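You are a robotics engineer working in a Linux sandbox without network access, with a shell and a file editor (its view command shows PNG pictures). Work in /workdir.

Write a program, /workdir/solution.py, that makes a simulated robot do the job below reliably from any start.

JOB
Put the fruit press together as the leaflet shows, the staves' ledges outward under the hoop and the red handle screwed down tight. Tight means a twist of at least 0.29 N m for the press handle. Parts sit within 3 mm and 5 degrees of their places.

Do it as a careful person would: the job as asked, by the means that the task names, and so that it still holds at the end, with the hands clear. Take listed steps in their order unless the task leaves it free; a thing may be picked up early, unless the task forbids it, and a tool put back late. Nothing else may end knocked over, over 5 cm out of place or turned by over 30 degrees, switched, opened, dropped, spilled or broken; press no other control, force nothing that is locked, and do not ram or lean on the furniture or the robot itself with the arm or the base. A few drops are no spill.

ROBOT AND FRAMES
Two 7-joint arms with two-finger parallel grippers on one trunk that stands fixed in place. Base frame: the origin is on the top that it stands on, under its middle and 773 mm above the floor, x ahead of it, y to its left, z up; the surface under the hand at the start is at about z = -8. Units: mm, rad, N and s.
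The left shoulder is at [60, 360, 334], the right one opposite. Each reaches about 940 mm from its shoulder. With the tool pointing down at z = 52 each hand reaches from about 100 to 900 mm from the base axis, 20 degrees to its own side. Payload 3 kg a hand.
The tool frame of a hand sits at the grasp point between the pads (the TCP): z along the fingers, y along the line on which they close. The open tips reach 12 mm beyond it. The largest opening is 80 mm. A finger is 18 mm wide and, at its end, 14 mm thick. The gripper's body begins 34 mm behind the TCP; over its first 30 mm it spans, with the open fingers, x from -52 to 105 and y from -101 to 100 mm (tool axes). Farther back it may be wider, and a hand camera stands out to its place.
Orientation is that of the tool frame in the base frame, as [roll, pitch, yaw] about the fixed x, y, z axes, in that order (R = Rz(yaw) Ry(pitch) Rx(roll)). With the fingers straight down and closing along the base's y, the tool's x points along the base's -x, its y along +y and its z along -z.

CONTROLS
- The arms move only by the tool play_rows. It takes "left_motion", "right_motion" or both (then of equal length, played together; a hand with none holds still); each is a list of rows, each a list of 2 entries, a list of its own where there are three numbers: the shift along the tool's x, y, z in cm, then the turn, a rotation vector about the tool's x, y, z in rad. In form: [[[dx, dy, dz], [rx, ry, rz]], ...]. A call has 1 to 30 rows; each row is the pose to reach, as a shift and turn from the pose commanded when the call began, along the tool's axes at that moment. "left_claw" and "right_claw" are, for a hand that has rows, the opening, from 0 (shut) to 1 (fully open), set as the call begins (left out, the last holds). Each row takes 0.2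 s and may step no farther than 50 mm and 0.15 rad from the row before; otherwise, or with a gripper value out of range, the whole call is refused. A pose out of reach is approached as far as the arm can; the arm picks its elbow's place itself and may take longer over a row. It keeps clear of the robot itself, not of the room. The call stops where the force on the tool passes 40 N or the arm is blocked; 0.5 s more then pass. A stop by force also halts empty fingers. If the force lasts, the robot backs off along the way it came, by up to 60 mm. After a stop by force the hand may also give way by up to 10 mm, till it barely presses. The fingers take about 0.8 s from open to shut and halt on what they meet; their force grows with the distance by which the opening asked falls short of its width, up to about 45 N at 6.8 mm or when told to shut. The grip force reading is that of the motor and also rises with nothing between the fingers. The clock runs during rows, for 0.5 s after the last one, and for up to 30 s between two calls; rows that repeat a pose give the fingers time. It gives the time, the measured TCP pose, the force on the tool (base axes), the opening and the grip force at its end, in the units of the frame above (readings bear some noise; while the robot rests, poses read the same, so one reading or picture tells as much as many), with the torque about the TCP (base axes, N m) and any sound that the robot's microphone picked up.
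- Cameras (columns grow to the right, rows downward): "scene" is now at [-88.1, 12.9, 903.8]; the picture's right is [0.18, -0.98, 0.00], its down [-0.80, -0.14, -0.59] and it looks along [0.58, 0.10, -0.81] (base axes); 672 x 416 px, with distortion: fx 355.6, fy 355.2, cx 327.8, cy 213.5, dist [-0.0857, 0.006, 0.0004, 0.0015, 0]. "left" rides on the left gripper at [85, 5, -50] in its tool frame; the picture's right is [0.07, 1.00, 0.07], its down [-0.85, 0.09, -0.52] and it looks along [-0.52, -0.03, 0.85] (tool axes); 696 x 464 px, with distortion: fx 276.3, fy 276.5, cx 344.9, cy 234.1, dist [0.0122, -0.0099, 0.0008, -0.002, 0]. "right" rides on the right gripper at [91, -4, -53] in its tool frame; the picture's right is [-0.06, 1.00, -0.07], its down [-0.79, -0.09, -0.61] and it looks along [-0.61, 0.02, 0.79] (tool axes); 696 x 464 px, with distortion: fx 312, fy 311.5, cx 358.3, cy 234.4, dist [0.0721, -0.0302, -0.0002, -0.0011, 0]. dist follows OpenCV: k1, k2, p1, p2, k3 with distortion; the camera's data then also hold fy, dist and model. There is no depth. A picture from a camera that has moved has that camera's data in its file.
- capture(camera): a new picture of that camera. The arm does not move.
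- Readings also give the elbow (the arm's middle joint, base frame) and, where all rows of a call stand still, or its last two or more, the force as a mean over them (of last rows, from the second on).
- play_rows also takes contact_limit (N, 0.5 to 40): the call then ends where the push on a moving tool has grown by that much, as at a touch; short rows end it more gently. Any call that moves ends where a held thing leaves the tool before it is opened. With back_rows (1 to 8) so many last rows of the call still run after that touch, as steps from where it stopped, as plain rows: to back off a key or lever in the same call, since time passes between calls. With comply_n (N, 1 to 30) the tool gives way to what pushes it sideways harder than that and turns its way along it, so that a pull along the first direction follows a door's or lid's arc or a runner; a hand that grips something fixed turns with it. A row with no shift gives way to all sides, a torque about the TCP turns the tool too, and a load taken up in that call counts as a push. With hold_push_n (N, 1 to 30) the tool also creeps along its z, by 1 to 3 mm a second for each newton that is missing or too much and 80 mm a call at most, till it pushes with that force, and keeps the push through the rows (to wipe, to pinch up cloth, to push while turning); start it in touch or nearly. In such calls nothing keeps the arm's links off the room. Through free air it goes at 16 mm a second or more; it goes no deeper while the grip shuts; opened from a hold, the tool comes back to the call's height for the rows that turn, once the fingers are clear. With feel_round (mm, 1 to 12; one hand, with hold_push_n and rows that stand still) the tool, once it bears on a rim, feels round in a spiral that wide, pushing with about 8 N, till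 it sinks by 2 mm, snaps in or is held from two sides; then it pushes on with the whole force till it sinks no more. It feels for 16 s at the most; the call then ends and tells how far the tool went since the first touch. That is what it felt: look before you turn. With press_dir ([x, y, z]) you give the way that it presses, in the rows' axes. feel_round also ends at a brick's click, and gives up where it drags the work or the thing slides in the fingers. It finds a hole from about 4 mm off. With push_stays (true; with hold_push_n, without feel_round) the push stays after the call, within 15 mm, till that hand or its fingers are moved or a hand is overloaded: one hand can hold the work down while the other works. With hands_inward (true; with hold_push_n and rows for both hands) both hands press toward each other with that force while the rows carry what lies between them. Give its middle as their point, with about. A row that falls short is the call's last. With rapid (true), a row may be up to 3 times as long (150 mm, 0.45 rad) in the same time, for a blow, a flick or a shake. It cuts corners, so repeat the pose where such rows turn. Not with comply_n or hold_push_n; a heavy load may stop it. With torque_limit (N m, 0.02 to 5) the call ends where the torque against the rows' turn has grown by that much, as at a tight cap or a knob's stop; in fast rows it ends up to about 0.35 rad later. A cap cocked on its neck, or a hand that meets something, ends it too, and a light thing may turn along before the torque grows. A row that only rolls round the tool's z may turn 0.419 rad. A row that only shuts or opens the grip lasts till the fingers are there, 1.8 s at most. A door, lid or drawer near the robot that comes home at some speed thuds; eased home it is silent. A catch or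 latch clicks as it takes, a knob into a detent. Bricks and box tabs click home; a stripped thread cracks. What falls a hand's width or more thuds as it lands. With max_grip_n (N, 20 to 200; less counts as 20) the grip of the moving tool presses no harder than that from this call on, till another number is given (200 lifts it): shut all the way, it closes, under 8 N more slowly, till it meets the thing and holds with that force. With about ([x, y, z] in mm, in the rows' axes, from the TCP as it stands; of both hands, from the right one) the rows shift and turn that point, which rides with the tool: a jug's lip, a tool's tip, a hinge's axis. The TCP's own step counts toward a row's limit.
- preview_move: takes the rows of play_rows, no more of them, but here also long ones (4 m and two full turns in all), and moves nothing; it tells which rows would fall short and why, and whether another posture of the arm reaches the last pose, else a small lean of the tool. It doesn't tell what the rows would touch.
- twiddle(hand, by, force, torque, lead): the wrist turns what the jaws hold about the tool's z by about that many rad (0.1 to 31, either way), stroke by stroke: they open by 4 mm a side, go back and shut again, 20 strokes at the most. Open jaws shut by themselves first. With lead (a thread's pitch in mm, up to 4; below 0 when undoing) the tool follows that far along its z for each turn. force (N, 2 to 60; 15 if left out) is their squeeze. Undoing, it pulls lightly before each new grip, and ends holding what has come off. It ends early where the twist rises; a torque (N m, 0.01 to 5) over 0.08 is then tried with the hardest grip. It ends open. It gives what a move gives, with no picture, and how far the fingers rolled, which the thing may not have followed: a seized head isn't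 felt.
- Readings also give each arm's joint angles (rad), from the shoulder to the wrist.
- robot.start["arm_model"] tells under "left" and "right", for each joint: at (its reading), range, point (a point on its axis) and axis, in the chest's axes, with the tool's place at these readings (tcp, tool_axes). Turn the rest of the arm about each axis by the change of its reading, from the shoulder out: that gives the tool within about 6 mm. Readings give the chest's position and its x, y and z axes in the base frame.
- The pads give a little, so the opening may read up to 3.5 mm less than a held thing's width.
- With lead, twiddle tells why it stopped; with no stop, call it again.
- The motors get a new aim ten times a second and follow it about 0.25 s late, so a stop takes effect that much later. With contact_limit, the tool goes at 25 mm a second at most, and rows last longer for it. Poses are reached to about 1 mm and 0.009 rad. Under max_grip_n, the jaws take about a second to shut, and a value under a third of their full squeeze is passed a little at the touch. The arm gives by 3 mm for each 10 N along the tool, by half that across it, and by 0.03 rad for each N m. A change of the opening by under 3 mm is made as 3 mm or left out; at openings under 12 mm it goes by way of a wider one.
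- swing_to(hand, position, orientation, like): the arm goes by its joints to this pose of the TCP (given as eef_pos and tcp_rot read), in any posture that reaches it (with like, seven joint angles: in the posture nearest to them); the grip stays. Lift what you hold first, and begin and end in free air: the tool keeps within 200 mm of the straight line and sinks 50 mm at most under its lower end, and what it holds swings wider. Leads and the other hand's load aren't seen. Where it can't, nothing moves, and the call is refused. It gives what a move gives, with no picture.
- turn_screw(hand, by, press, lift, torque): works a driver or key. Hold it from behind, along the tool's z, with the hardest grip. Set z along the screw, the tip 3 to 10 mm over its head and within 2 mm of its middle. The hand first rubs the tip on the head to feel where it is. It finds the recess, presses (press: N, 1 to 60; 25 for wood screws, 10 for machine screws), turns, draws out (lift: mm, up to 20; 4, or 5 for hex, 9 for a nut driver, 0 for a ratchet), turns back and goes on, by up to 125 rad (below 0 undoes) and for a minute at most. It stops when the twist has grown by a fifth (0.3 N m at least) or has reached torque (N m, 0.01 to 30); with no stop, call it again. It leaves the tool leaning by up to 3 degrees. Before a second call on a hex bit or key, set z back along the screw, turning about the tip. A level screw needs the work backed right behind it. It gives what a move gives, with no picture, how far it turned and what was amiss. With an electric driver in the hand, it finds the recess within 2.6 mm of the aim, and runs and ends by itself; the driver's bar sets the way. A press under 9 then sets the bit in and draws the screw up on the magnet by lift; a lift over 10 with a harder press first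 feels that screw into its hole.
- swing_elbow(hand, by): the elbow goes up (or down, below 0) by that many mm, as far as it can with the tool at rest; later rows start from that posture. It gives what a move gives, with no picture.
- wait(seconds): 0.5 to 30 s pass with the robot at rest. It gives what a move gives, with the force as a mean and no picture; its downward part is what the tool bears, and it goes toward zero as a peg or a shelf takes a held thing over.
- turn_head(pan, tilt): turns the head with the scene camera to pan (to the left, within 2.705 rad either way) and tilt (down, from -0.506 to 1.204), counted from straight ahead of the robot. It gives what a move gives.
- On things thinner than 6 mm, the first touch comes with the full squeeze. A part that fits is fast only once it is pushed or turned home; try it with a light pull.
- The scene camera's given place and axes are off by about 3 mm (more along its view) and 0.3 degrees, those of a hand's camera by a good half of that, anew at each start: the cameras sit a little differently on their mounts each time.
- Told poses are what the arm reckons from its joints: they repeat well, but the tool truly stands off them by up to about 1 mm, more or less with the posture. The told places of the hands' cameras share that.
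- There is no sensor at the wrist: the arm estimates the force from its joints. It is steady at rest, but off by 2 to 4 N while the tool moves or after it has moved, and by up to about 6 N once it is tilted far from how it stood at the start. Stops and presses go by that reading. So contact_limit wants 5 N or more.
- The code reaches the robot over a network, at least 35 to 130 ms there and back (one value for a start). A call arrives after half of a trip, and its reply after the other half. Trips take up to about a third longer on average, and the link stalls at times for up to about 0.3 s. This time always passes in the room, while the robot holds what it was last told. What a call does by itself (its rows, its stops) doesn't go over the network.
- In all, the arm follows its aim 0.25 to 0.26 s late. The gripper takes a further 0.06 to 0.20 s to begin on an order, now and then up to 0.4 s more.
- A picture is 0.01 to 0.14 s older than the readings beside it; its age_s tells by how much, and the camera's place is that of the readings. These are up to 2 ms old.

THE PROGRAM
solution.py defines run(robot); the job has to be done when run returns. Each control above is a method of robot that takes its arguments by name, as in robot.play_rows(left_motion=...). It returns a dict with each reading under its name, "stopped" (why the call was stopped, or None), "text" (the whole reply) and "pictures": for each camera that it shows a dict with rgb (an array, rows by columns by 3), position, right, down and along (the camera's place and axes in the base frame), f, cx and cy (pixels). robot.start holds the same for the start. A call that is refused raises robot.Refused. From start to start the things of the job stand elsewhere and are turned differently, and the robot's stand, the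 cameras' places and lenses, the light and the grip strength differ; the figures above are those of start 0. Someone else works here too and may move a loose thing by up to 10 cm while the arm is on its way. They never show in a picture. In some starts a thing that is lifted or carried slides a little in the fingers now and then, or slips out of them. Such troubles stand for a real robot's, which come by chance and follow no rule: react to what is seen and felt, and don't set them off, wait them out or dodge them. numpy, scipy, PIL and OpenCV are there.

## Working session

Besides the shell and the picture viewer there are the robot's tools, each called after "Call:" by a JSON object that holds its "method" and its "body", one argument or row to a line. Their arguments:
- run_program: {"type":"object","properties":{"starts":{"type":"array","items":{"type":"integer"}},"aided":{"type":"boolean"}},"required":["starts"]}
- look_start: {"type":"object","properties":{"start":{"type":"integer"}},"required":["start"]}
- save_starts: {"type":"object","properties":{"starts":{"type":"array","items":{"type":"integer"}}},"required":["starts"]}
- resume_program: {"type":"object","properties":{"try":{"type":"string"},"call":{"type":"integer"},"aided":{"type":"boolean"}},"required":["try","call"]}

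Start 0 reads:
clock: 0.0
left_eef_pos: [593.4, 314.6, 308.3]
left_tcp_rot: [-3.141, 0.0, 3.141]
left_contact_force: [0.0, 0.0, 0.0]
left_torque: [0.0, 0.0, 0.0]
left_width: 80.0
left_finger_force: 0.0
left_joint angles: [0.07, -0.012, 0.014, 2.147, 0.0, 1.007, 0.084]
left_elbow: [138.9, 352.8, 651.0]
right_eef_pos: [523.4, -193.0, 270.4]
right_tcp_rot: [3.14, 0.002, 3.141]
right_contact_force: [0.0, 0.0, 0.0]
right_torque: [0.0, 0.0, 0.0]
right_width: 80.0
right_finger_force: 0.0
right_joint angles: [0.236, -0.089, 0.11, 2.344, 0.014, 0.885, 0.335]
right_elbow: [110.1, -339.0, 656.0]
chest position: [-0.2, -0.0, 333.9]
chest axes: [[1.0, 0.0, 0.0], [0.0, 1.0, 0.0], [0.0, 0.0, 1.0]]
head pan, tilt: [0.178, 0.944]
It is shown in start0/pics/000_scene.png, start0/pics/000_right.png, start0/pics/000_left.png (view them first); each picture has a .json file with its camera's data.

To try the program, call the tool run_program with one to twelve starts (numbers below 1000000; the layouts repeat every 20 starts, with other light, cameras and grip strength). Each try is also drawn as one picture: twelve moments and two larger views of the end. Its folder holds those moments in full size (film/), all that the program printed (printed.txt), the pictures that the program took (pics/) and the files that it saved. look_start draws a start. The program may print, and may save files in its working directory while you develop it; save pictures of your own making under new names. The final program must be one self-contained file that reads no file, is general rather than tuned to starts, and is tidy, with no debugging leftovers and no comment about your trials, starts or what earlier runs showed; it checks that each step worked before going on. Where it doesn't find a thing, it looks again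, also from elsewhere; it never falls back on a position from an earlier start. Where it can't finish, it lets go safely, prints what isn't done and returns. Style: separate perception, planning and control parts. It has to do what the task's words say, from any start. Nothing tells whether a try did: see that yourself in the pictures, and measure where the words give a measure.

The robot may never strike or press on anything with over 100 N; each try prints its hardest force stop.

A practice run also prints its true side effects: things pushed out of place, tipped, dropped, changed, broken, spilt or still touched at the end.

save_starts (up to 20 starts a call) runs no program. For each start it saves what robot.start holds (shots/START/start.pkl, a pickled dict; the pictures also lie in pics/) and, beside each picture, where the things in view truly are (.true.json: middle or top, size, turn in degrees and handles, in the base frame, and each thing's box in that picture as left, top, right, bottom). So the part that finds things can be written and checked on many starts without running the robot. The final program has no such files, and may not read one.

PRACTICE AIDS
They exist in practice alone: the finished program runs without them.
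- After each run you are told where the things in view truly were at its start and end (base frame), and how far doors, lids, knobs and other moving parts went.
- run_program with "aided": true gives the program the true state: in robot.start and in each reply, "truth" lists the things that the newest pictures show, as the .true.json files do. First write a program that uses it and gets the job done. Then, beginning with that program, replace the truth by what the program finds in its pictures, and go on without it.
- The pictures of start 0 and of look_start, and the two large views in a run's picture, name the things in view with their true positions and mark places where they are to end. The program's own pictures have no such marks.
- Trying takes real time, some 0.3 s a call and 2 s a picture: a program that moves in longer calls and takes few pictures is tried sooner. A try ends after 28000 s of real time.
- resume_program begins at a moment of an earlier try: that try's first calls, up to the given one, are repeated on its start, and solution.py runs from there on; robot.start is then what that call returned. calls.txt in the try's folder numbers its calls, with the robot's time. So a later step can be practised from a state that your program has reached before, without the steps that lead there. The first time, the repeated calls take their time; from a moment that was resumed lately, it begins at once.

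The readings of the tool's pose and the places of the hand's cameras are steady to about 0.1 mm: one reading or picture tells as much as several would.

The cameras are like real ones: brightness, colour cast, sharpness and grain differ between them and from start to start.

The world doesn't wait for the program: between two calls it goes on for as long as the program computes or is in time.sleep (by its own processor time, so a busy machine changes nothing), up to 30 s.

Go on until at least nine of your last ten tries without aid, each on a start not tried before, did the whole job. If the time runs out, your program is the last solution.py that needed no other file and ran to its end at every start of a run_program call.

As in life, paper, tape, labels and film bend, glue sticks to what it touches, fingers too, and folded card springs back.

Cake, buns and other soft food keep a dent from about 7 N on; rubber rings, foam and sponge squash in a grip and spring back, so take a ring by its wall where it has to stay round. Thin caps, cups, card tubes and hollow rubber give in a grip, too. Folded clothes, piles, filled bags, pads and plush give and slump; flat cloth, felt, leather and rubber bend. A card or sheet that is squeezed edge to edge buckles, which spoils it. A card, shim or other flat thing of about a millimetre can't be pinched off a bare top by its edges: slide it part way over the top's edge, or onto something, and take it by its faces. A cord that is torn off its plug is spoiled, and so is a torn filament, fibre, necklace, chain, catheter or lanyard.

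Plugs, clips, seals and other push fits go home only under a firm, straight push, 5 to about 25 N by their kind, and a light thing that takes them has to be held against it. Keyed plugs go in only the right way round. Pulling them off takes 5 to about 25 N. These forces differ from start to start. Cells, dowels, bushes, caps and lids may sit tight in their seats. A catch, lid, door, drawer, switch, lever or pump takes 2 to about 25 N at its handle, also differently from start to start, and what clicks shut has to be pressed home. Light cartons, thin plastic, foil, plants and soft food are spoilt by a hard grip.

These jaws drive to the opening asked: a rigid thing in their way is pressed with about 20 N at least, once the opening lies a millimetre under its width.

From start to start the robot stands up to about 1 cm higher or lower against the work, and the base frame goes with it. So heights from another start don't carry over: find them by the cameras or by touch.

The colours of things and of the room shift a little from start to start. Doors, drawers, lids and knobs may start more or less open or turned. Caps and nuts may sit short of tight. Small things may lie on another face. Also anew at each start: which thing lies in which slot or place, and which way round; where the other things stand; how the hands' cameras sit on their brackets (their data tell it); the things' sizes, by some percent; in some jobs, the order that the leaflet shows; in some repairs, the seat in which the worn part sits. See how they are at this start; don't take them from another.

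```bash
cd /workdir; ls -laR . | head -50; cat start0/pics/*.json; nproc; python3 -c "import cv2, scipy, numpy; print(cv2.__version__, scipy.__version__, numpy.__version__)"
```

```text
.:
total 16
drwxr-xr-x  4 agent agent 4096 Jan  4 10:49 .
drwxr-xr-x 22 root  root  4096 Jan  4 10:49 ..
drwxr-xr-x  2 agent agent 4096 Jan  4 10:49 pics
drwxr-xr-x  3 agent agent 4096 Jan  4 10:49 start0

./pics:
total 8
drwxr-xr-x 2 agent agent 4096 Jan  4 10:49 .
drwxr-xr-x 4 agent agent 4096 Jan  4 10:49 ..

./start0:
total 12
drwxr-xr-x 3 agent agent 4096 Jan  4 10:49 .
drwxr-xr-x 4 agent agent 4096 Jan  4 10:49 ..
drwxr-xr-x 2 agent agent 4096 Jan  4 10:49 pics

./start0/pics:
total 1472
drwxr-xr-x 2 agent agent   4096 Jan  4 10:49 .
drwxr-xr-x 3 agent agent   4096 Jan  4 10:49 ..
-rw-r--r-- 1 agent agent    274 Jan  1  1970 000_left.json
-rw-r--r-- 1 agent agent 491193 Jan  1  1970 000_left.png
-rw-r--r-- 1 agent agent    276 Jan  1  1970 000_right.json
-rw-r--r-- 1 agent agent 545583 Jan  1  1970 000_right.png
-rw-r--r-- 1 agent agent    269 Jan  1  1970 000_scene.json
-rw-r--r-- 1 agent agent 446454 Jan  1  1970 000_scene.png
{"position": [508.1, 321.1, 359.6], "right": [-0.0658, 0.9952, -0.0723], "down": [0.8502, 0.0938, 0.518], "along": [0.5223, -0.0274, -0.8524], "f": 276.3, "cx": 344.9, "cy": 234.1, "fy": 276.5, "dist": [0.0122, -0.0099, 0.0008, -0.002, 0], "model": "radial", "age_s": 0.093}{"position": [431.1, -195.2, 325.7], "right": [0.0638, 0.9952, 0.0739], "down": [0.7879, -0.0957, 0.6084], "along": [0.6126, 0.0194, -0.7901], "f": 312.0, "cx": 358.3, "cy": 234.4, "fy": 311.5, "dist": [0.0721, -0.0302, -0.0002, -0.0011, 0], "model": "radial", "age_s": 0.084}{"position": [-88.1, 12.9, 903.8], "right": [0.1771, -0.9842, 0.0], "down": [-0.7973, -0.1435, -0.5862], "along": [0.577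, 0.1038, -0.8101], "f": 355.6, "cx": 327.8, "cy": 213.5, "fy": 355.2, "dist": [-0.0857, 0.006, 0.0004, 0.0015, 0], "model": "radial", "age_s": 0.11}2
4.12.0 1.16.1 2.3.5
```

View /workdir/start0/pics/000_scene.png

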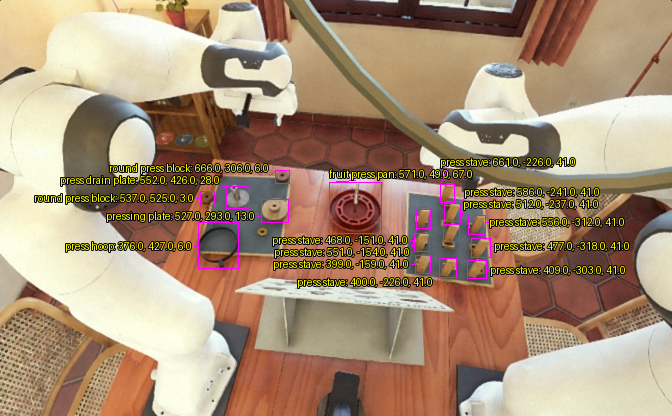

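View /workdir/start0/pics/000_right.png

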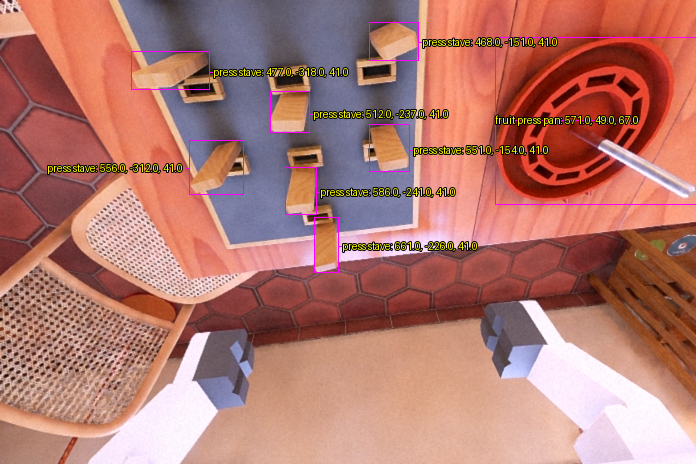

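View /workdir/start0/pics/000_left.png

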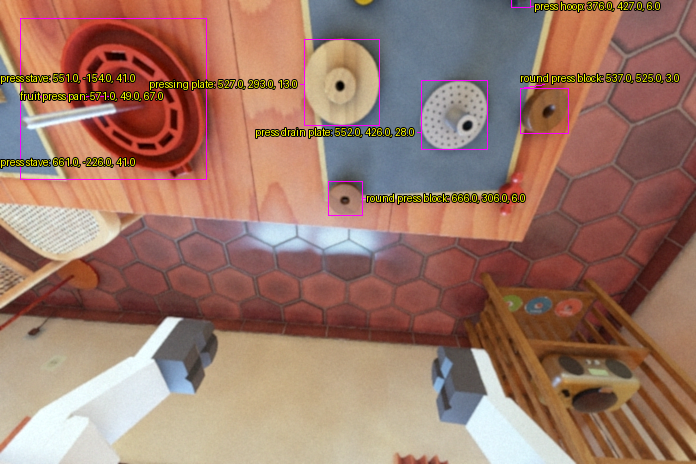

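Call:
{"method": "save_starts", "body": {
  "starts": [0,1,2,3,4,5,6,7,8,9]
}}

```text
shots/0: start.pkl, pics/000_scene.true.json, pics/000_right.true.json, pics/000_left.true.json
shots/1: start.pkl, pics/000_scene.true.json, pics/000_right.true.json, pics/000_left.true.json
shots/2: start.pkl, pics/000_scene.true.json, pics/000_right.true.json, pics/000_left.true.json
shots/3: start.pkl, pics/000_scene.true.json, pics/000_right.true.json, pics/000_left.true.json
shots/4: start.pkl, pics/000_scene.true.json, pics/000_right.true.json, pics/000_left.true.json
shots/5: start.pkl, pics/000_scene.true.json, pics/000_right.true.json, pics/000_left.true.json
shots/6: start.pkl, pics/000_scene.true.json, pics/000_right.true.json, pics/000_left.true.json
shots/7: start.pkl, pics/000_scene.true.json, pics/000_right.true.json, pics/000_left.true.json
shots/8: start.pkl, pics/000_scene.true.json, pics/000_right.true.json, pics/000_left.true.json
shots/9: start.pkl, pics/000_scene.true.json, pics/000_right.true.json, pics/000_left.true.json
```

Call:
{"method": "look_start", "body": {
  "start": 1
}}

```text
clock: 0.0
left_eef_pos: [574.9, 321.7, 328.3]
left_tcp_rot: [3.141, 0.0, -3.142]
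left_contact_force: [0.0, 0.0, 0.0]
left_torque: [0.0, 0.0, 0.0]
left_width: 79.9
left_finger_force: 0.1
left_joint angles: [0.079, -0.087, -0.005, 2.183, 0.0, 1.045, 0.073]
left_elbow: [113.9, 355.8, 656.2]
right_eef_pos: [518.3, -248.9, 334.2]
right_tcp_rot: [3.141, 0.0, 3.14]
right_contact_force: [0.0, 0.0, 0.0]
right_torque: [0.0, 0.0, 0.0]
right_width: 79.9
right_finger_force: 0.0
right_joint angles: [0.096, -0.229, 0.134, 2.316, 0.035, 1.051, 0.213]
right_elbow: [66.9, -347.7, 660.2]
chest position: [0.0, -0.0, 334.1]
chest axes: [[1.0, 0.0, 0.0], [0.0, 1.0, 0.0], [0.0, 0.0, 1.0]]
head pan, tilt: [0.084, 0.941]
pictures: runs/002_start1/pics/000_scene.png, runs/002_start1/pics/000_right.png, runs/002_start1/pics/000_left.png
```

```bash
cd /workdir; cat shots/0/pics/000_scene.true.json; echo; cat shots/0/pics/000_left.true.json; echo; python3 -c "
import pickle
s=pickle.load(open('shots/0/start.pkl','rb'))
for k,v in s.items():
    if k=='pictures':
        for c,p in v.items(): print(c,{a:(b if a!='rgb' else b.shape) for a,b in p.items()})
    else: print(k,repr(v))
"
```

```text
{"time_s": 0.0, "things": [{"name": "fruit press pan", "centre": [571.0, 49.0, 67.0], "size": [164.0, 175.0, 150.0], "yaw": 111.0, "tilt": 0, "foot_top_z": [-8.0, 142.0], "box": [329, 182, 381, 233]}, {"name": "press drain plate", "centre": [552.0, 426.0, 28.0], "size": [75.0, 75.0, 58.0], "yaw": -160.0, "tilt": 0, "foot_top_z": [-1.0, 57.0], "box": [226, 186, 249, 208]}, {"name": "press stave", "centre": [409.0, -303.0, 41.0], "size": [24.0, 13.0, 84.0], "yaw": 84.0, "tilt": 0, "foot_top_z": [-1.0, 83.0], "box": [467, 260, 486, 278]}, {"name": "press stave", "centre": [400.0, -226.0, 41.0], "size": [24.0, 13.0, 84.0], "yaw": 93.0, "tilt": 0, "foot_top_z": [-1.0, 83.0], "box": [439, 258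, 456, 277]}, {"name": "press stave", "centre": [399.0, -159.0, 41.0], "size": [24.0, 13.0, 84.0], "yaw": 81.0, "tilt": 0, "foot_top_z": [-1.0, 83.0], "box": [415, 255, 430, 273]}, {"name": "press stave", "centre": [477.0, -318.0, 41.0], "size": [24.0, 13.0, 84.0], "yaw": 88.0, "tilt": 0, "foot_top_z": [-1.0, 83.0], "box": [471, 238, 490, 257]}, {"name": "press stave", "centre": [512.0, -237.0, 41.0], "size": [24.0, 13.0, 84.0], "yaw": 86.0, "tilt": 0, "foot_top_z": [-1.0, 83.0], "box": [443, 224, 459, 241]}, {"name": "press stave", "centre": [468.0, -151.0, 41.0], "size": [24.0, 13.0, 84.0], "yaw": 107.0, "tilt": 0, "foot_top_z": [-1.0, 83.0], "box": [414, 233, 429, 251]}, {"name": "press stave", "centre": [556.0, -312.0, 41.0], "size": [24.0, 13.0, 84.0], "yaw": 102.0, "tilt": 0, "foot_top_z": [-1.0, 83.0], "box": [468, 215, 485, 234]}, {"name": "press stave", "centre": [586.0, -241.0, 41.0], "size": [24.0, 13.0, 84.0], "yaw": 92.0, "tilt": 0, "foot_top_z": [-1.0, 83.0], "box": [444, 203, 460, 221]}, {"name": "press stave", "centre": [551.0, -154.0, 41.0], "size": [24.0, 13.0, 84.0], "yaw": 95.0, "tilt": 0, "foot_top_z": [-1.0, 83.0], "box": [416, 209, 430, 228]}, {"name": "press stave", "centre": [661.0, -226.0, 41.0], "size": [24.0, 13.0, 84.0], "yaw": 101.0, "tilt": 0, "foot_top_z": [-1.0, 83.0], "box": [440, 184, 454, 202]}, {"name": "press hoop", "centre": [376.0, 427.0, 6.0], "size": [157.0, 117.0, 13.0], "yaw": -153.0, "tilt": 0, "foot_top_z": [-1.0, 12.0], "box": [198, 222, 238, 268]}, {"name": "pressing plate", "centre": [527.0, 293.0, 13.0], "size": [84.0, 84.0, 28.0], "yaw": 2.0, "tilt": 0, "foot_top_z": [-1.0, 27.0], "box": [261, 199, 288, 222]}, {"name": "round press block", "centre": [666.0, 306.0, 6.0], "size": [47.0, 47.0, 13.0], "yaw": -122.0, "tilt":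 0, "foot_top_z": [-1.0, 12.0], "box": [275, 170, 289, 183]}, {"name": "round press block", "centre": [537.0, 525.0, 3.0], "size": [47.0, 47.0, 13.0], "yaw": -147.0, "tilt": 12, "foot_top_z": [-10.0, 16.0], "box": [200, 191, 214, 205]}]}
{"time_s": 0.0, "things": [{"name": "fruit press pan", "centre": [571.0, 49.0, 67.0], "size": [164.0, 175.0, 150.0], "yaw": 111.0, "tilt": 0, "foot_top_z": [-8.0, 142.0], "box": [20, 18, 206, 179]}, {"name": "press drain plate", "centre": [552.0, 426.0, 28.0], "size": [75.0, 75.0, 58.0], "yaw": -160.0, "tilt": 0, "foot_top_z": [-1.0, 57.0], "box": [421, 80, 487, 149]}, {"name": "press stave", "centre": [409.0, -303.0, 41.0], "size": [24.0, 13.0, 84.0], "yaw": 84.0, "tilt": 0, "foot_top_z": [-1.0, 83.0]}, {"name": "press stave", "centre": [400.0, -226.0, 41.0], "size": [24.0, 13.0, 84.0], "yaw": 93.0, "tilt": 0, "foot_top_z": [-1.0, 83.0]}, {"name": "press stave", "centre": [399.0, -159.0, 41.0], "size": [24.0, 13.0, 84.0], "yaw": 81.0, "tilt": 0, "foot_top_z": [-1.0, 83.0]}, {"name": "press stave", "centre": [477.0, -318.0, 41.0], "size": [24.0, 13.0, 84.0], "yaw": 88.0, "tilt": 0, "foot_top_z": [-1.0, 83.0]}, {"name": "press stave", "centre": [512.0, -237.0, 41.0], "size": [24.0, 13.0, 84.0], "yaw": 86.0, "tilt": 0, "foot_top_z": [-1.0, 83.0]}, {"name": "press stave", "centre": [468.0, -151.0, 41.0], "size": [24.0, 13.0, 84.0], "yaw": 107.0, "tilt": 0, "foot_top_z": [-1.0, 83.0]}, {"name": "press stave", "centre": [556.0, -312.0, 41.0], "size": [24.0, 13.0, 84.0], "yaw": 102.0, "tilt": 0, "foot_top_z": [-1.0, 83.0]}, {"name": "press stave", "centre": [586.0, -241.0, 41.0], "size": [24.0, 13.0, 84.0], "yaw": 92.0, "tilt": 0, "foot_top_z": [-1.0, 83.0]}, {"name": "press stave", "centre": [551.0, -154.0, 41.0], "size": [24.0, 13.0, 84.0],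 "yaw": 95.0, "tilt": 0, "foot_top_z": [-1.0, 83.0], "box": [-24, 73, -5, 82]}, {"name": "press stave", "centre": [661.0, -226.0, 41.0], "size": [24.0, 13.0, 84.0], "yaw": 101.0, "tilt": 0, "foot_top_z": [-1.0, 83.0], "box": [-27, 156, -9, 166]}, {"name": "press hoop", "centre": [376.0, 427.0, 6.0], "size": [157.0, 117.0, 13.0], "yaw": -153.0, "tilt": 0, "foot_top_z": [-1.0, 12.0], "box": [511, -12, 530, 7]}, {"name": "pressing plate", "centre": [527.0, 293.0, 13.0], "size": [84.0, 84.0, 28.0], "yaw": 2.0, "tilt": 0, "foot_top_z": [-1.0, 27.0], "box": [304, 39, 379, 125]}, {"name": "round press block", "centre": [666.0, 306.0, 6.0], "size": [47.0, 47.0, 13.0], "yaw": -122.0, "tilt": 0, "foot_top_z": [-1.0, 12.0], "box": [328, 181, 362, 215]}, {"name": "round press block", "centre": [537.0, 525.0, 3.0], "size": [47.0, 47.0, 13.0], "yaw": -147.0, "tilt": 12, "foot_top_z": [-10.0, 16.0], "box": [520, 88, 568, 133]}]}
stopped None
text 'clock: 0.0\nleft_eef_pos: [593.4, 314.6, 308.3]\nleft_tcp_rot: [-3.141, 0.0, 3.141]\nleft_contact_force: [0.0, 0.0, 0.0]\nleft_torque: [0.0, 0.0, 0.0]\nleft_width: 80.0\nleft_finger_force: 0.0\nleft_joint angles: [0.07, -0.012, 0.014, 2.147, 0.0, 1.007, 0.084]\nleft_elbow: [138.9, 352.8, 651.0]\nright_eef_pos: [523.4, -193.0, 270.4]\nright_tcp_rot: [3.14, 0.002, 3.141]\nright_contact_force: [0.0, 0.0, 0.0]\nright_torque: [0.0, 0.0, 0.0]\nright_width: 80.0\nright_finger_force: 0.0\nright_joint angles: [0.236, -0.089, 0.11, 2.344, 0.014, 0.885, 0.335]\nright_elbow: [110.1, -339.0, 656.0]\nchest position: [-0.2, -0.0, 333.9]\nchest axes: [[1.0, 0.0, 0.0], [0.0, 1.0, 0.0], [0.0, 0.0, 1.0]]\nhead pan, tilt: [0.178, 0.944]'
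clock 0.0
left_eef_pos [593.4, 314.6, 308.3]
left_tcp_rot [-3.141, 0.0, 3.141]
left_contact_force [0.0, 0.0, 0.0]
left_torque [0.0, 0.0, 0.0]
left_width 80.0
left_finger_force 0.0
left_joint angles [0.07, -0.012, 0.014, 2.147, 0.0, 1.007, 0.084]
left_elbow [138.9, 352.8, 651.0]
right_eef_pos [523.4, -193.0, 270.4]
right_tcp_rot [3.14, 0.002, 3.141]
right_contact_force [0.0, 0.0, 0.0]
right_torque [0.0, 0.0, 0.0]
right_width 80.0
right_finger_force 0.0
right_joint angles [0.236, -0.089, 0.11, 2.344, 0.014, 0.885, 0.335]
right_elbow [110.1, -339.0, 656.0]
chest position [-0.2, -0.0, 333.9]
chest axes [[1.0, 0.0, 0.0], [0.0, 1.0, 0.0], [0.0, 0.0, 1.0]]
head pan, tilt [0.178, 0.944]
scene {'position': array([-88.1,  12.9, 903.8]), 'right': array([ 0.1771, -0.9842,  0.    ]), 'down': array([-0.7973, -0.1435, -0.5862]), 'along': array([ 0.577 ,  0.1038, -0.8101]), 'f': 355.6, 'cx': 327.8, 'cy': 213.5, 'fy': 355.2, 'dist': array([-0.0857,  0.006 ,  0.0004,  0.0015,  0.    ]), 'model': 'radial', 'age_s': 0.11, 'rgb': (416, 672, 3)}
right {'position': array([ 431.1, -195.2,  325.7]), 'right': array([0.0638, 0.9952, 0.0739]), 'down': array([ 0.7879, -0.0957,  0.6084]), 'along': array([ 0.6126,  0.0194, -0.7901]), 'f': 312.0, 'cx': 358.3, 'cy': 234.4, 'fy': 311.5, 'dist': array([ 0.0721, -0.0302, -0.0002, -0.0011,  0.    ]), 'model': 'radial', 'age_s': 0.084, 'rgb': (464, 696, 3)}
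left {'position': array([508.1, 321.1, 359.6]), 'right': array([-0.0658,  0.9952, -0.0723]), 'down': array([0.8502, 0.0938, 0.518 ]), 'along': array([ 0.5223, -0.0274, -0.8524]), 'f': 276.3, 'cx': 344.9, 'cy': 234.1, 'fy': 276.5, 'dist': array([ 0.0122, -0.0099,  0.0008, -0.002 ,  0.    ]), 'model': 'radial', 'age_s': 0.093, 'rgb': (464, 696, 3)}
arm_model {'left': {'at': [0.07051, -0.01169, 0.01414, 2.14658, 0.0, 1.00705, 0.0843], 'range': [[-2.86234, 2.86234], [-1.72788, 1.72788], [-2.86234, 2.86234], [0.10472, 3.03687], [-2.86234, 2.86234], [-0.57596, 3.12414], [-3.64774, 2.07694]], 'point': [[60.0, 360.0, 0.0], [60.0, 360.0, 0.0], [56.3, 360.3, 316.0], [138.5, 353.3, 317.0], [505.8, 322.1, 181.4], [505.8, 322.1, 181.4], [593.5, 314.7, 74.3]], 'axis': [[0.0, 0.0, -1.0], [0.0704, 0.9975, 0.0], [0.0116, -0.0008, -0.9999], [0.0846, 0.9964, 0.0002], [-0.842, 0.0714, 0.5347], [0.0846, 0.9964, 0.0001], [0.0004, -0.0002, 1.0]], 'slides': [False, False, False, False, False, False, False], 'tcp': [593.4, 314.7, -25.7], 'tool_axes': [[-1.0, 0.0003, 0.0004], [0.0003, 1.0, 0.0002], [-0.0004, 0.0002, -1.0]]}, 'right': {'at': [0.2351, -0.08849, 0.10996, 2.34328, 0.01379, 0.88436, 0.33545], 'range': [[-2.86234, 2.86234], [-1.72788, 1.72788], [-2.86234, 2.86234], [0.10472, 3.03687], [-2.86234, 2.86234], [-0.57596, 3.12414], [-3.64774, 2.07694]], 'point': [[60.0, -360.0, 0.0], [60.0, -360.0, 0.0], [32.9, -366.5, 314.8], [110.2, -338.7, 322.0], [439.9, -222.2, 143.2], [439.9, -222.2, 143.2], [523.1, -193.0, 36.3]], 'axis': [[0.0, 0.0, 1.0], [-0.2329, 0.9725, 0.0], [-0.0859, -0.0206, 0.9961], [-0.3378, 0.9412, -0.0097], [0.7313, 0.2559, -0.6323], [-0.3295, 0.9441, 0.001], [0.0015, 0.0016, -1.0]], 'slides': [False, False, False, False, False, False, False], 'tcp': [523.3, -192.9, -63.7],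 'tool_axes': [[-1.0, -0.0003, -0.0015], [-0.0003, 1.0, 0.0016], [0.0015, 0.0016, -1.0]]}}
```

View /workdir/runs/002_start1/pics/000_scene.png

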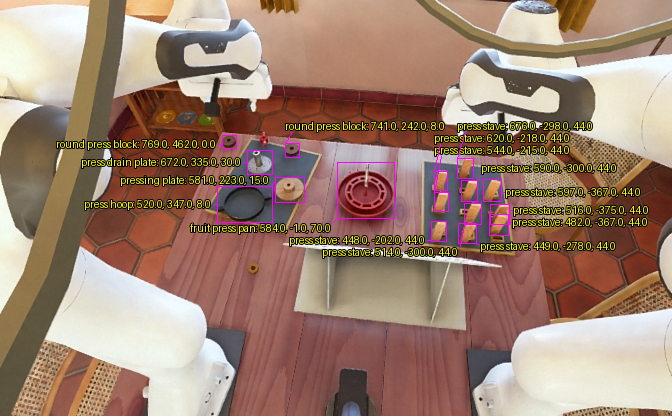

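```bash
cd /workdir; mkdir -p v; ls shots/0/pics; python3 -c "
import pickle,cv2,numpy as np,json
ims=[]
for i in range(10):
    s=pickle.load(open(f'shots/{i}/start.pkl','rb'))
    ims.append(s['pictures']['scene']['rgb'][:,:,::-1])
    print(i,s['left_eef_pos'],s['right_eef_pos'],s['head pan, tilt'],[ (c,p['rgb'].shape,p['f']) for c,p in s['pictures'].items()])
    t=json.load(open(f'shots/{i}/pics/000_scene.true.json'))
    for th in t['things']:
        print('   ',th['name'],th['centre'],th['size'],th['yaw'],th['tilt'],th['foot_top_z'],{k:v for k,v in th.items() if k not in ('name','centre','size','yaw','tilt','foot_top_z','box')})
cv2.imwrite('v/m.png',np.vstack([np.hstack(ims[i:i+3]) for i in (1,4,7)]))
"
```

```text
000_left.json
000_left.png
000_left.true.json
000_right.json
000_right.png
000_right.true.json
000_scene.json
000_scene.png
000_scene.true.json
0 [593.4, 314.6, 308.3] [523.4, -193.0, 270.4] [0.178, 0.944] [('scene', (416, 672, 3), 355.6), ('right', (464, 696, 3), 312.0), ('left', (464, 696, 3), 276.3)]
    fruit press pan [571.0, 49.0, 67.0] [164.0, 175.0, 150.0] 111.0 0 [-8.0, 142.0] {}
    press drain plate [552.0, 426.0, 28.0] [75.0, 75.0, 58.0] -160.0 0 [-1.0, 57.0] {}
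    press stave [409.0, -303.0, 41.0] [24.0, 13.0, 84.0] 84.0 0 [-1.0, 83.0] {}
    press stave [400.0, -226.0, 41.0] [24.0, 13.0, 84.0] 93.0 0 [-1.0, 83.0] {}
    press stave [399.0, -159.0, 41.0] [24.0, 13.0, 84.0] 81.0 0 [-1.0, 83.0] {}
    press stave [477.0, -318.0, 41.0] [24.0, 13.0, 84.0] 88.0 0 [-1.0, 83.0] {}
    press stave [512.0, -237.0, 41.0] [24.0, 13.0, 84.0] 86.0 0 [-1.0, 83.0] {}
    press stave [468.0, -151.0, 41.0] [24.0, 13.0, 84.0] 107.0 0 [-1.0, 83.0] {}
    press stave [556.0, -312.0, 41.0] [24.0, 13.0, 84.0] 102.0 0 [-1.0, 83.0] {}
    press stave [586.0, -241.0, 41.0] [24.0, 13.0, 84.0] 92.0 0 [-1.0, 83.0] {}
    press stave [551.0, -154.0, 41.0] [24.0, 13.0, 84.0] 95.0 0 [-1.0, 83.0] {}
    press stave [661.0, -226.0, 41.0] [24.0, 13.0, 84.0] 101.0 0 [-1.0, 83.0] {}
    press hoop [376.0, 427.0, 6.0] [157.0, 117.0, 13.0] -153.0 0 [-1.0, 12.0] {}
    pressing plate [527.0, 293.0, 13.0] [84.0, 84.0, 28.0] 2.0 0 [-1.0, 27.0] {}
    round press block [666.0, 306.0, 6.0] [47.0, 47.0, 13.0] -122.0 0 [-1.0, 12.0] {}
    round press block [537.0, 525.0, 3.0] [47.0, 47.0, 13.0] -147.0 12 [-10.0, 16.0] {}
1 [574.9, 321.7, 328.3] [518.3, -248.9, 334.2] [0.084, 0.941] [('scene', (416, 672, 3), 378.3), ('right', (464, 696, 3), 287.7), ('left', (464, 696, 3), 318.8)]
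    fruit press pan [584.0, -1.0, 70.0] [167.0, 179.0, 153.0] 115.0 0 [-7.0, 146.0] {}
    press drain plate [672.0, 335.0, 30.0] [76.0, 76.0, 59.0] -50.0 0 [1.0, 60.0] {}
    press stave [482.0, -367.0, 44.0] [25.0, 13.0, 86.0] 77.0 0 [1.0, 87.0] {}
    press stave [449.0, -278.0, 44.0] [25.0, 13.0, 86.0] 94.0 0 [1.0, 87.0] {}
    press stave [448.0, -202.0, 44.0] [25.0, 13.0, 86.0] 84.0 0 [1.0, 87.0] {}
    press stave [516.0, -375.0, 44.0] [25.0, 13.0, 86.0] 95.0 0 [1.0, 87.0] {}
    press stave [514.0, -300.0, 44.0] [25.0, 13.0, 86.0] 85.0 0 [1.0, 87.0] {}
    press stave [544.0, -215.0, 44.0] [25.0, 13.0, 86.0] 87.0 0 [1.0, 87.0] {}
    press stave [597.0, -367.0, 44.0] [25.0, 13.0, 86.0] 74.0 0 [1.0, 87.0] {}
    press stave [590.0, -300.0, 44.0] [25.0, 13.0, 86.0] 86.0 0 [1.0, 87.0] {}
    press stave [620.0, -218.0, 44.0] [25.0, 13.0, 86.0] 87.0 0 [1.0, 87.0] {}
    press stave [676.0, -298.0, 44.0] [25.0, 13.0, 86.0] 94.0 0 [1.0, 87.0] {}
    press hoop [520.0, 347.0, 8.0] [160.0, 119.0, 13.0] 111.0 0 [1.0, 14.0] {}
    pressing plate [581.0, 223.0, 15.0] [86.0, 86.0, 29.0] -76.0 0 [1.0, 30.0] {}
    round press block [741.0, 242.0, 8.0] [48.0, 48.0, 13.0] 148.0 0 [1.0, 14.0] {}
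    round press block [769.0, 462.0, 0.0] [48.0, 48.0, 13.0] -78.0 0 [-7.0, 7.0] {}
2 [628.2, 194.5, 269.7] [521.5, -246.1, 353.3] [-0.03, 1.011] [('scene', (416, 672, 3), 314.4), ('right', (464, 696, 3), 262.0), ('left', (464, 696, 3), 278.8)]
    fruit press pan [471.0, -31.0, 74.0] [165.0, 177.0, 151.0] 104.0 0 [-1.0, 150.0] {}
    press drain plate [534.0, 299.0, 36.0] [75.0, 75.0, 58.0] -123.0 0 [6.0, 65.0] {}
    press stave [327.0, -411.0, 48.0] [24.0, 13.0, 85.0] 89.0 0 [6.0, 91.0] {}
    press stave [341.0, -338.0, 48.0] [24.0, 13.0, 85.0] 103.0 0 [6.0, 91.0] {}
    press stave [367.0, -246.0, 48.0] [24.0, 13.0, 85.0] 84.0 0 [6.0, 91.0] {}
    press stave [444.0, -403.0, 48.0] [24.0, 13.0, 85.0] 104.0 0 [6.0, 91.0] {}
    press stave [434.0, -334.0, 48.0] [24.0, 13.0, 85.0] 84.0 0 [6.0, 91.0] {}
    press stave [459.0, -248.0, 48.0] [24.0, 13.0, 85.0] 81.0 0 [6.0, 91.0] {}
    press stave [480.0, -426.0, 48.0] [24.0, 13.0, 85.0] 73.0 0 [6.0, 91.0] {}
    press stave [486.0, -340.0, 48.0] [24.0, 13.0, 85.0] 73.0 0 [6.0, 91.0] {}
    press stave [517.0, -263.0, 48.0] [24.0, 13.0, 85.0] 84.0 0 [6.0, 91.0] {}
    press stave [558.0, -349.0, 48.0] [24.0, 13.0, 85.0] 68.0 0 [6.0, 91.0] {}
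    press hoop [387.0, 367.0, 12.0] [158.0, 118.0, 13.0] 89.0 7 [-4.0, 28.0] {}
    pressing plate [500.0, 207.0, 21.0] [85.0, 85.0, 28.0] -131.0 0 [6.0, 35.0] {}
    round press block [637.0, 141.0, 13.0] [47.0, 47.0, 13.0] -153.0 0 [6.0, 20.0] {}
    round press block [657.0, 225.0, 13.0] [47.0, 47.0, 13.0] 62.0 0 [6.0, 20.0] {}
3 [576.9, 381.5, 287.5] [602.1, -130.9, 267.0] [0.122, 0.983] [('scene', (416, 672, 3), 309.0), ('right', (464, 696, 3), 318.0), ('left', (464, 696, 3), 315.0)]
    fruit press pan [509.0, 59.0, 69.0] [167.0, 178.0, 152.0] 86.0 0 [-8.0, 145.0] {}
    press drain plate [580.0, 394.0, 29.0] [76.0, 76.0, 59.0] 137.0 0 [0.0, 59.0] {}
    press stave [397.0, -326.0, 43.0] [25.0, 13.0, 85.0] 83.0 0 [0.0, 85.0] {}
    press stave [400.0, -240.0, 43.0] [25.0, 13.0, 85.0] 98.0 0 [0.0, 85.0] {}
    press stave [435.0, -172.0, 43.0] [25.0, 13.0, 85.0] 86.0 0 [0.0, 85.0] {}
    press stave [473.0, -341.0, 43.0] [25.0, 13.0, 85.0] 92.0 0 [0.0, 85.0] {}
    press stave [510.0, -251.0, 43.0] [25.0, 13.0, 85.0] 92.0 0 [0.0, 85.0] {}
    press stave [481.0, -176.0, 43.0] [25.0, 13.0, 85.0] 85.0 0 [0.0, 85.0] {}
    press stave [566.0, -334.0, 43.0] [25.0, 13.0, 85.0] 88.0 0 [0.0, 85.0] {}
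    press stave [548.0, -269.0, 43.0] [25.0, 13.0, 85.0] 86.0 0 [0.0, 85.0] {}
    press stave [588.0, -166.0, 43.0] [25.0, 13.0, 85.0] 95.0 0 [0.0, 85.0] {}
    press stave [629.0, -256.0, 43.0] [25.0, 13.0, 85.0] 88.0 0 [0.0, 85.0] {}
    press hoop [376.0, 404.0, 6.0] [159.0, 118.0, 13.0] -160.0 5 [-10.0, 21.0] {}
    pressing plate [467.0, 281.0, 14.0] [85.0, 85.0, 28.0] 112.0 0 [0.0, 28.0] {}
    round press block [643.0, 248.0, 7.0] [47.0, 47.0, 13.0] 90.0 0 [0.0, 13.0] {}
    round press block [641.0, 317.0, 7.0] [47.0, 47.0, 13.0] 94.0 0 [0.0, 13.0] {}
4 [537.6, 235.2, 273.3] [504.7, -270.8, 241.1] [-0.007, 0.927] [('scene', (416, 672, 3), 303.9), ('right', (464, 696, 3), 265.3), ('left', (464, 696, 3), 263.9)]
    fruit press pan [585.0, -59.0, 70.0] [166.0, 178.0, 152.0] 81.0 0 [-6.0, 146.0] {}
    press drain plate [631.0, 362.0, 31.0] [76.0, 76.0, 59.0] -135.0 0 [1.0, 60.0] {}
    press stave [424.0, -409.0, 44.0] [25.0, 13.0, 85.0] 98.0 0 [1.0, 86.0] {}
    press stave [421.0, -313.0, 44.0] [25.0, 13.0, 85.0] 76.0 0 [1.0, 86.0] {}
    press stave [456.0, -243.0, 44.0] [25.0, 13.0, 85.0] 85.0 0 [1.0, 86.0] {}
    press stave [499.0, -400.0, 44.0] [25.0, 13.0, 85.0] 94.0 0 [1.0, 86.0] {}
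    press stave [502.0, -349.0, 44.0] [25.0, 13.0, 85.0] 101.0 0 [1.0, 86.0] {}
    press stave [554.0, -241.0, 44.0] [25.0, 13.0, 85.0] 65.0 0 [1.0, 86.0] {}
    press stave [568.0, -407.0, 44.0] [25.0, 13.0, 85.0] 75.0 0 [1.0, 86.0] {}
    press stave [581.0, -342.0, 44.0] [25.0, 13.0, 85.0] 93.0 0 [1.0, 86.0] {}
    press stave [624.0, -253.0, 44.0] [25.0, 13.0, 85.0] 81.0 0 [1.0, 86.0] {}
    press stave [662.0, -324.0, 44.0] [25.0, 13.0, 85.0] 81.0 0 [1.0, 86.0] {}
    press hoop [468.0, 391.0, 5.0] [159.0, 118.0, 13.0] -169.0 5 [-10.0, 21.0] {}
    pressing plate [612.0, 188.0, 15.0] [85.0, 85.0, 28.0] 50.0 0 [1.0, 30.0] {}
    round press block [719.0, 190.0, 8.0] [47.0, 47.0, 13.0] -77.0 0 [1.0, 15.0] {}
    round press block [722.0, 301.0, 8.0] [47.0, 47.0, 13.0] 144.0 0 [1.0, 15.0] {}
5 [567.6, 268.2, 251.3] [524.3, -131.4, 258.4] [0.031, 0.984] [('scene', (416, 672, 3), 396.0), ('right', (464, 696, 3), 260.8), ('left', (464, 696, 3), 318.5)]
    fruit press pan [523.0, 70.0, 70.0] [175.0, 187.0, 160.0] 105.0 0 [-10.0, 150.0] {}
    press drain plate [496.0, 453.0, 29.0] [79.0, 79.0, 62.0] -22.0 0 [-2.0, 59.0] {}
    press stave [407.0, -341.0, 43.0] [26.0, 14.0, 89.0] 103.0 0 [-2.0, 87.0] {}
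    press stave [394.0, -249.0, 43.0] [26.0, 14.0, 89.0] 98.0 0 [-2.0, 87.0] {}
    press stave [432.0, -151.0, 43.0] [26.0, 14.0, 89.0] 80.0 0 [-2.0, 87.0] {}
    press stave [483.0, -333.0, 43.0] [26.0, 14.0, 89.0] 95.0 0 [-2.0, 87.0] {}
    press stave [476.0, -254.0, 43.0] [26.0, 14.0, 89.0] 103.0 0 [-2.0, 87.0] {}
    press stave [478.0, -159.0, 43.0] [26.0, 14.0, 89.0] 94.0 0 [-2.0, 87.0] {}
    press stave [557.0, -317.0, 43.0] [26.0, 14.0, 89.0] 101.0 0 [-2.0, 87.0] {}
    press stave [559.0, -234.0, 43.0] [26.0, 14.0, 89.0] 86.0 0 [-2.0, 87.0] {}
    press stave [553.0, -164.0, 43.0] [26.0, 14.0, 89.0] 77.0 0 [-2.0, 87.0] {}
    press stave [635.0, -226.0, 43.0] [26.0, 14.0, 89.0] 96.0 0 [-2.0, 87.0] {}
    press hoop [383.0, 383.0, 5.0] [167.0, 124.0, 14.0] -69.0 0 [-2.0, 12.0] {}
    pressing plate [497.0, 307.0, 13.0] [89.0, 89.0, 30.0] 70.0 0 [-2.0, 28.0] {}
    round press block [598.0, 286.0, 5.0] [50.0, 50.0, 14.0] -121.0 0 [-2.0, 12.0] {}
    round press block [593.0, 357.0, 5.0] [50.0, 50.0, 14.0] 53.0 0 [-2.0, 12.0] {}
6 [567.1, 268.1, 317.9] [515.4, -158.2, 344.0] [0.042, 0.998] [('scene', (416, 672, 3), 373.6), ('right', (464, 696, 3), 296.2), ('left', (464, 696, 3), 325.6)]
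    fruit press pan [496.0, 25.0, 76.0] [168.0, 180.0, 154.0] 82.0 0 [-1.0, 153.0] {}
    press drain plate [641.0, 321.0, 36.0] [77.0, 77.0, 59.0] -32.0 0 [6.0, 66.0] {}
    press stave [304.0, -364.0, 49.0] [25.0, 13.0, 86.0] 79.0 0 [6.0, 92.0] {}
    press stave [327.0, -289.0, 49.0] [25.0, 13.0, 86.0] 84.0 0 [6.0, 92.0] {}
    press stave [318.0, -207.0, 49.0] [25.0, 13.0, 86.0] 88.0 0 [6.0, 92.0] {}
    press stave [395.0, -378.0, 49.0] [25.0, 13.0, 86.0] 84.0 0 [6.0, 92.0] {}
    press stave [378.0, -293.0, 49.0] [25.0, 13.0, 86.0] 100.0 0 [6.0, 92.0] {}
    press stave [396.0, -213.0, 49.0] [25.0, 13.0, 86.0] 74.0 0 [6.0, 92.0] {}
    press stave [457.0, -369.0, 49.0] [25.0, 13.0, 86.0] 76.0 0 [6.0, 92.0] {}
    press stave [480.0, -305.0, 49.0] [25.0, 13.0, 86.0] 84.0 0 [6.0, 92.0] {}
    press stave [469.0, -208.0, 49.0] [25.0, 13.0, 86.0] 89.0 0 [6.0, 92.0] {}
    press stave [573.0, -299.0, 49.0] [25.0, 13.0, 86.0] 84.0 0 [6.0, 92.0] {}
    press hoop [413.0, 353.0, 13.0] [161.0, 120.0, 13.0] -138.0 0 [6.0, 20.0] {}
    pressing plate [488.0, 233.0, 21.0] [86.0, 86.0, 29.0] -32.0 0 [6.0, 35.0] {}
    round press block [642.0, 184.0, 13.0] [48.0, 48.0, 13.0] 140.0 0 [6.0, 20.0] {}
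    round press block [518.0, 329.0, 13.0] [48.0, 48.0, 13.0] -34.0 0 [6.0, 20.0] {}
7 [501.3, 249.8, 273.0] [621.2, -226.4, 334.2] [0.124, 0.956] [('scene', (416, 672, 3), 313.8), ('right', (464, 696, 3), 316.3), ('left', (464, 696, 3), 307.1)]
    fruit press pan [506.0, 38.0, 67.0] [164.0, 175.0, 150.0] 98.0 0 [-8.0, 141.0] {}
    press drain plate [691.0, 427.0, 26.0] [74.0, 74.0, 58.0] -170.0 10 [-9.0, 61.0] {}
    press stave [448.0, -340.0, 41.0] [24.0, 13.0, 84.0] 90.0 0 [-1.0, 83.0] {}
    press stave [414.0, -263.0, 41.0] [24.0, 13.0, 84.0] 88.0 0 [-1.0, 83.0] {}
    press stave [405.0, -186.0, 41.0] [24.0, 13.0, 84.0] 74.0 0 [-1.0, 83.0] {}
    press stave [487.0, -332.0, 41.0] [24.0, 13.0, 84.0] 80.0 0 [-1.0, 83.0] {}
    press stave [487.0, -261.0, 41.0] [24.0, 13.0, 84.0] 95.0 0 [-1.0, 83.0] {}
    press stave [487.0, -182.0, 41.0] [24.0, 13.0, 84.0] 109.0 0 [-1.0, 83.0] {}
    press stave [582.0, -340.0, 41.0] [24.0, 13.0, 84.0] 91.0 0 [-1.0, 83.0] {}
    press stave [595.0, -246.0, 41.0] [24.0, 13.0, 84.0] 92.0 0 [-1.0, 83.0] {}
    press stave [579.0, -182.0, 41.0] [24.0, 13.0, 84.0] 91.0 0 [-1.0, 83.0] {}
    press stave [672.0, -245.0, 41.0] [24.0, 13.0, 84.0] 97.0 0 [-1.0, 83.0] {}
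    press hoop [404.0, 389.0, 6.0] [156.0, 116.0, 13.0] 153.0 0 [0.0, 13.0] {}
    pressing plate [540.0, 266.0, 14.0] [84.0, 84.0, 28.0] -115.0 0 [0.0, 27.0] {}
    round press block [592.0, 400.0, 6.0] [46.0, 46.0, 13.0] 49.0 0 [0.0, 13.0] {}
    round press block [633.0, 347.0, 6.0] [46.0, 46.0, 13.0] 122.0 0 [0.0, 13.0] {}
8 [492.1, 181.2, 345.2] [564.1, -339.1, 276.3] [0.012, 0.991] [('scene', (416, 672, 3), 376.2), ('right', (464, 696, 3), 270.6), ('left', (464, 696, 3), 278.3)]
    fruit press pan [511.0, -53.0, 71.0] [164.0, 175.0, 150.0] 96.0 0 [-4.0, 146.0] {}
    press drain plate [580.0, 367.0, 33.0] [75.0, 75.0, 58.0] 103.0 0 [4.0, 62.0] {}
    press stave [366.0, -403.0, 46.0] [24.0, 13.0, 84.0] 67.0 0 [4.0, 88.0] {}
    press stave [390.0, -326.0, 46.0] [24.0, 13.0, 84.0] 85.0 0 [4.0, 88.0] {}
    press stave [376.0, -234.0, 46.0] [24.0, 13.0, 84.0] 68.0 0 [4.0, 88.0] {}
    press stave [457.0, -412.0, 46.0] [24.0, 13.0, 84.0] 85.0 0 [4.0, 88.0] {}
    press stave [465.0, -333.0, 46.0] [24.0, 13.0, 84.0] 85.0 0 [4.0, 88.0] {}
    press stave [472.0, -254.0, 46.0] [24.0, 13.0, 84.0] 85.0 0 [4.0, 88.0] {}
    press stave [511.0, -408.0, 46.0] [24.0, 13.0, 84.0] 65.0 0 [4.0, 88.0] {}
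    press stave [559.0, -328.0, 46.0] [24.0, 13.0, 84.0] 98.0 0 [4.0, 88.0] {}
    press stave [530.0, -258.0, 46.0] [24.0, 13.0, 84.0] 85.0 0 [4.0, 88.0] {}
    press stave [587.0, -341.0, 46.0] [24.0, 13.0, 84.0] 89.0 0 [4.0, 88.0] {}
    press hoop [396.0, 316.0, 10.0] [156.0, 116.0, 13.0] -173.0 5 [-4.0, 24.0] {}
    pressing plate [569.0, 167.0, 18.0] [84.0, 84.0, 28.0] -9.0 0 [4.0, 32.0] {}
    round press block [712.0, 167.0, 10.0] [47.0, 47.0, 13.0] -99.0 0 [4.0, 17.0] {}
    round press block [686.0, 245.0, 10.0] [47.0, 47.0, 13.0] 157.0 0 [4.0, 17.0] {}
9 [441.5, 270.9, 318.3] [626.2, -118.9, 274.4] [0.077, 0.787] [('scene', (416, 672, 3), 298.3), ('right', (464, 696, 3), 304.8), ('left', (464, 696, 3), 303.5)]
    fruit press pan [550.0, 115.0, 70.0] [173.0, 185.0, 158.0] 70.0 0 [-10.0, 149.0] {}
    press drain plate [536.0, 478.0, 29.0] [79.0, 79.0, 61.0] -86.0 0 [-2.0, 59.0] {}
    press stave [477.0, -273.0, 43.0] [26.0, 14.0, 89.0] 88.0 0 [-2.0, 87.0] {}
    press stave [450.0, -211.0, 43.0] [26.0, 14.0, 89.0] 95.0 0 [-2.0, 87.0] {}
    press stave [457.0, -107.0, 43.0] [26.0, 14.0, 89.0] 110.0 0 [-2.0, 87.0] {}
    press stave [536.0, -287.0, 43.0] [26.0, 14.0, 89.0] 95.0 0 [-2.0, 87.0] {}
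    press stave [505.0, -206.0, 43.0] [26.0, 14.0, 89.0] 83.0 0 [-2.0, 87.0] {}
    press stave [520.0, -120.0, 43.0] [26.0, 14.0, 89.0] 95.0 0 [-2.0, 87.0] {}
    press stave [586.0, -275.0, 43.0] [26.0, 14.0, 89.0] 88.0 0 [-2.0, 87.0] {}
    press stave [607.0, -196.0, 43.0] [26.0, 14.0, 89.0] 98.0 0 [-2.0, 87.0] {}
    press stave [579.0, -98.0, 43.0] [26.0, 14.0, 89.0] 111.0 0 [-2.0, 87.0] {}
    press stave [673.0, -210.0, 43.0] [26.0, 14.0, 89.0] 110.0 0 [-2.0, 87.0] {}
    press hoop [359.0, 457.0, 3.0] [165.0, 123.0, 14.0] -99.0 5 [-10.0, 16.0] {}
    pressing plate [558.0, 352.0, 13.0] [89.0, 89.0, 30.0] 159.0 0 [-2.0, 28.0] {}
    round press block [670.0, 373.0, 5.0] [49.0, 49.0, 14.0] 95.0 0 [-2.0, 12.0] {}
    round press block [653.0, 435.0, 5.0] [49.0, 49.0, 14.0] 5.0 0 [-2.0, 12.0] {}
```

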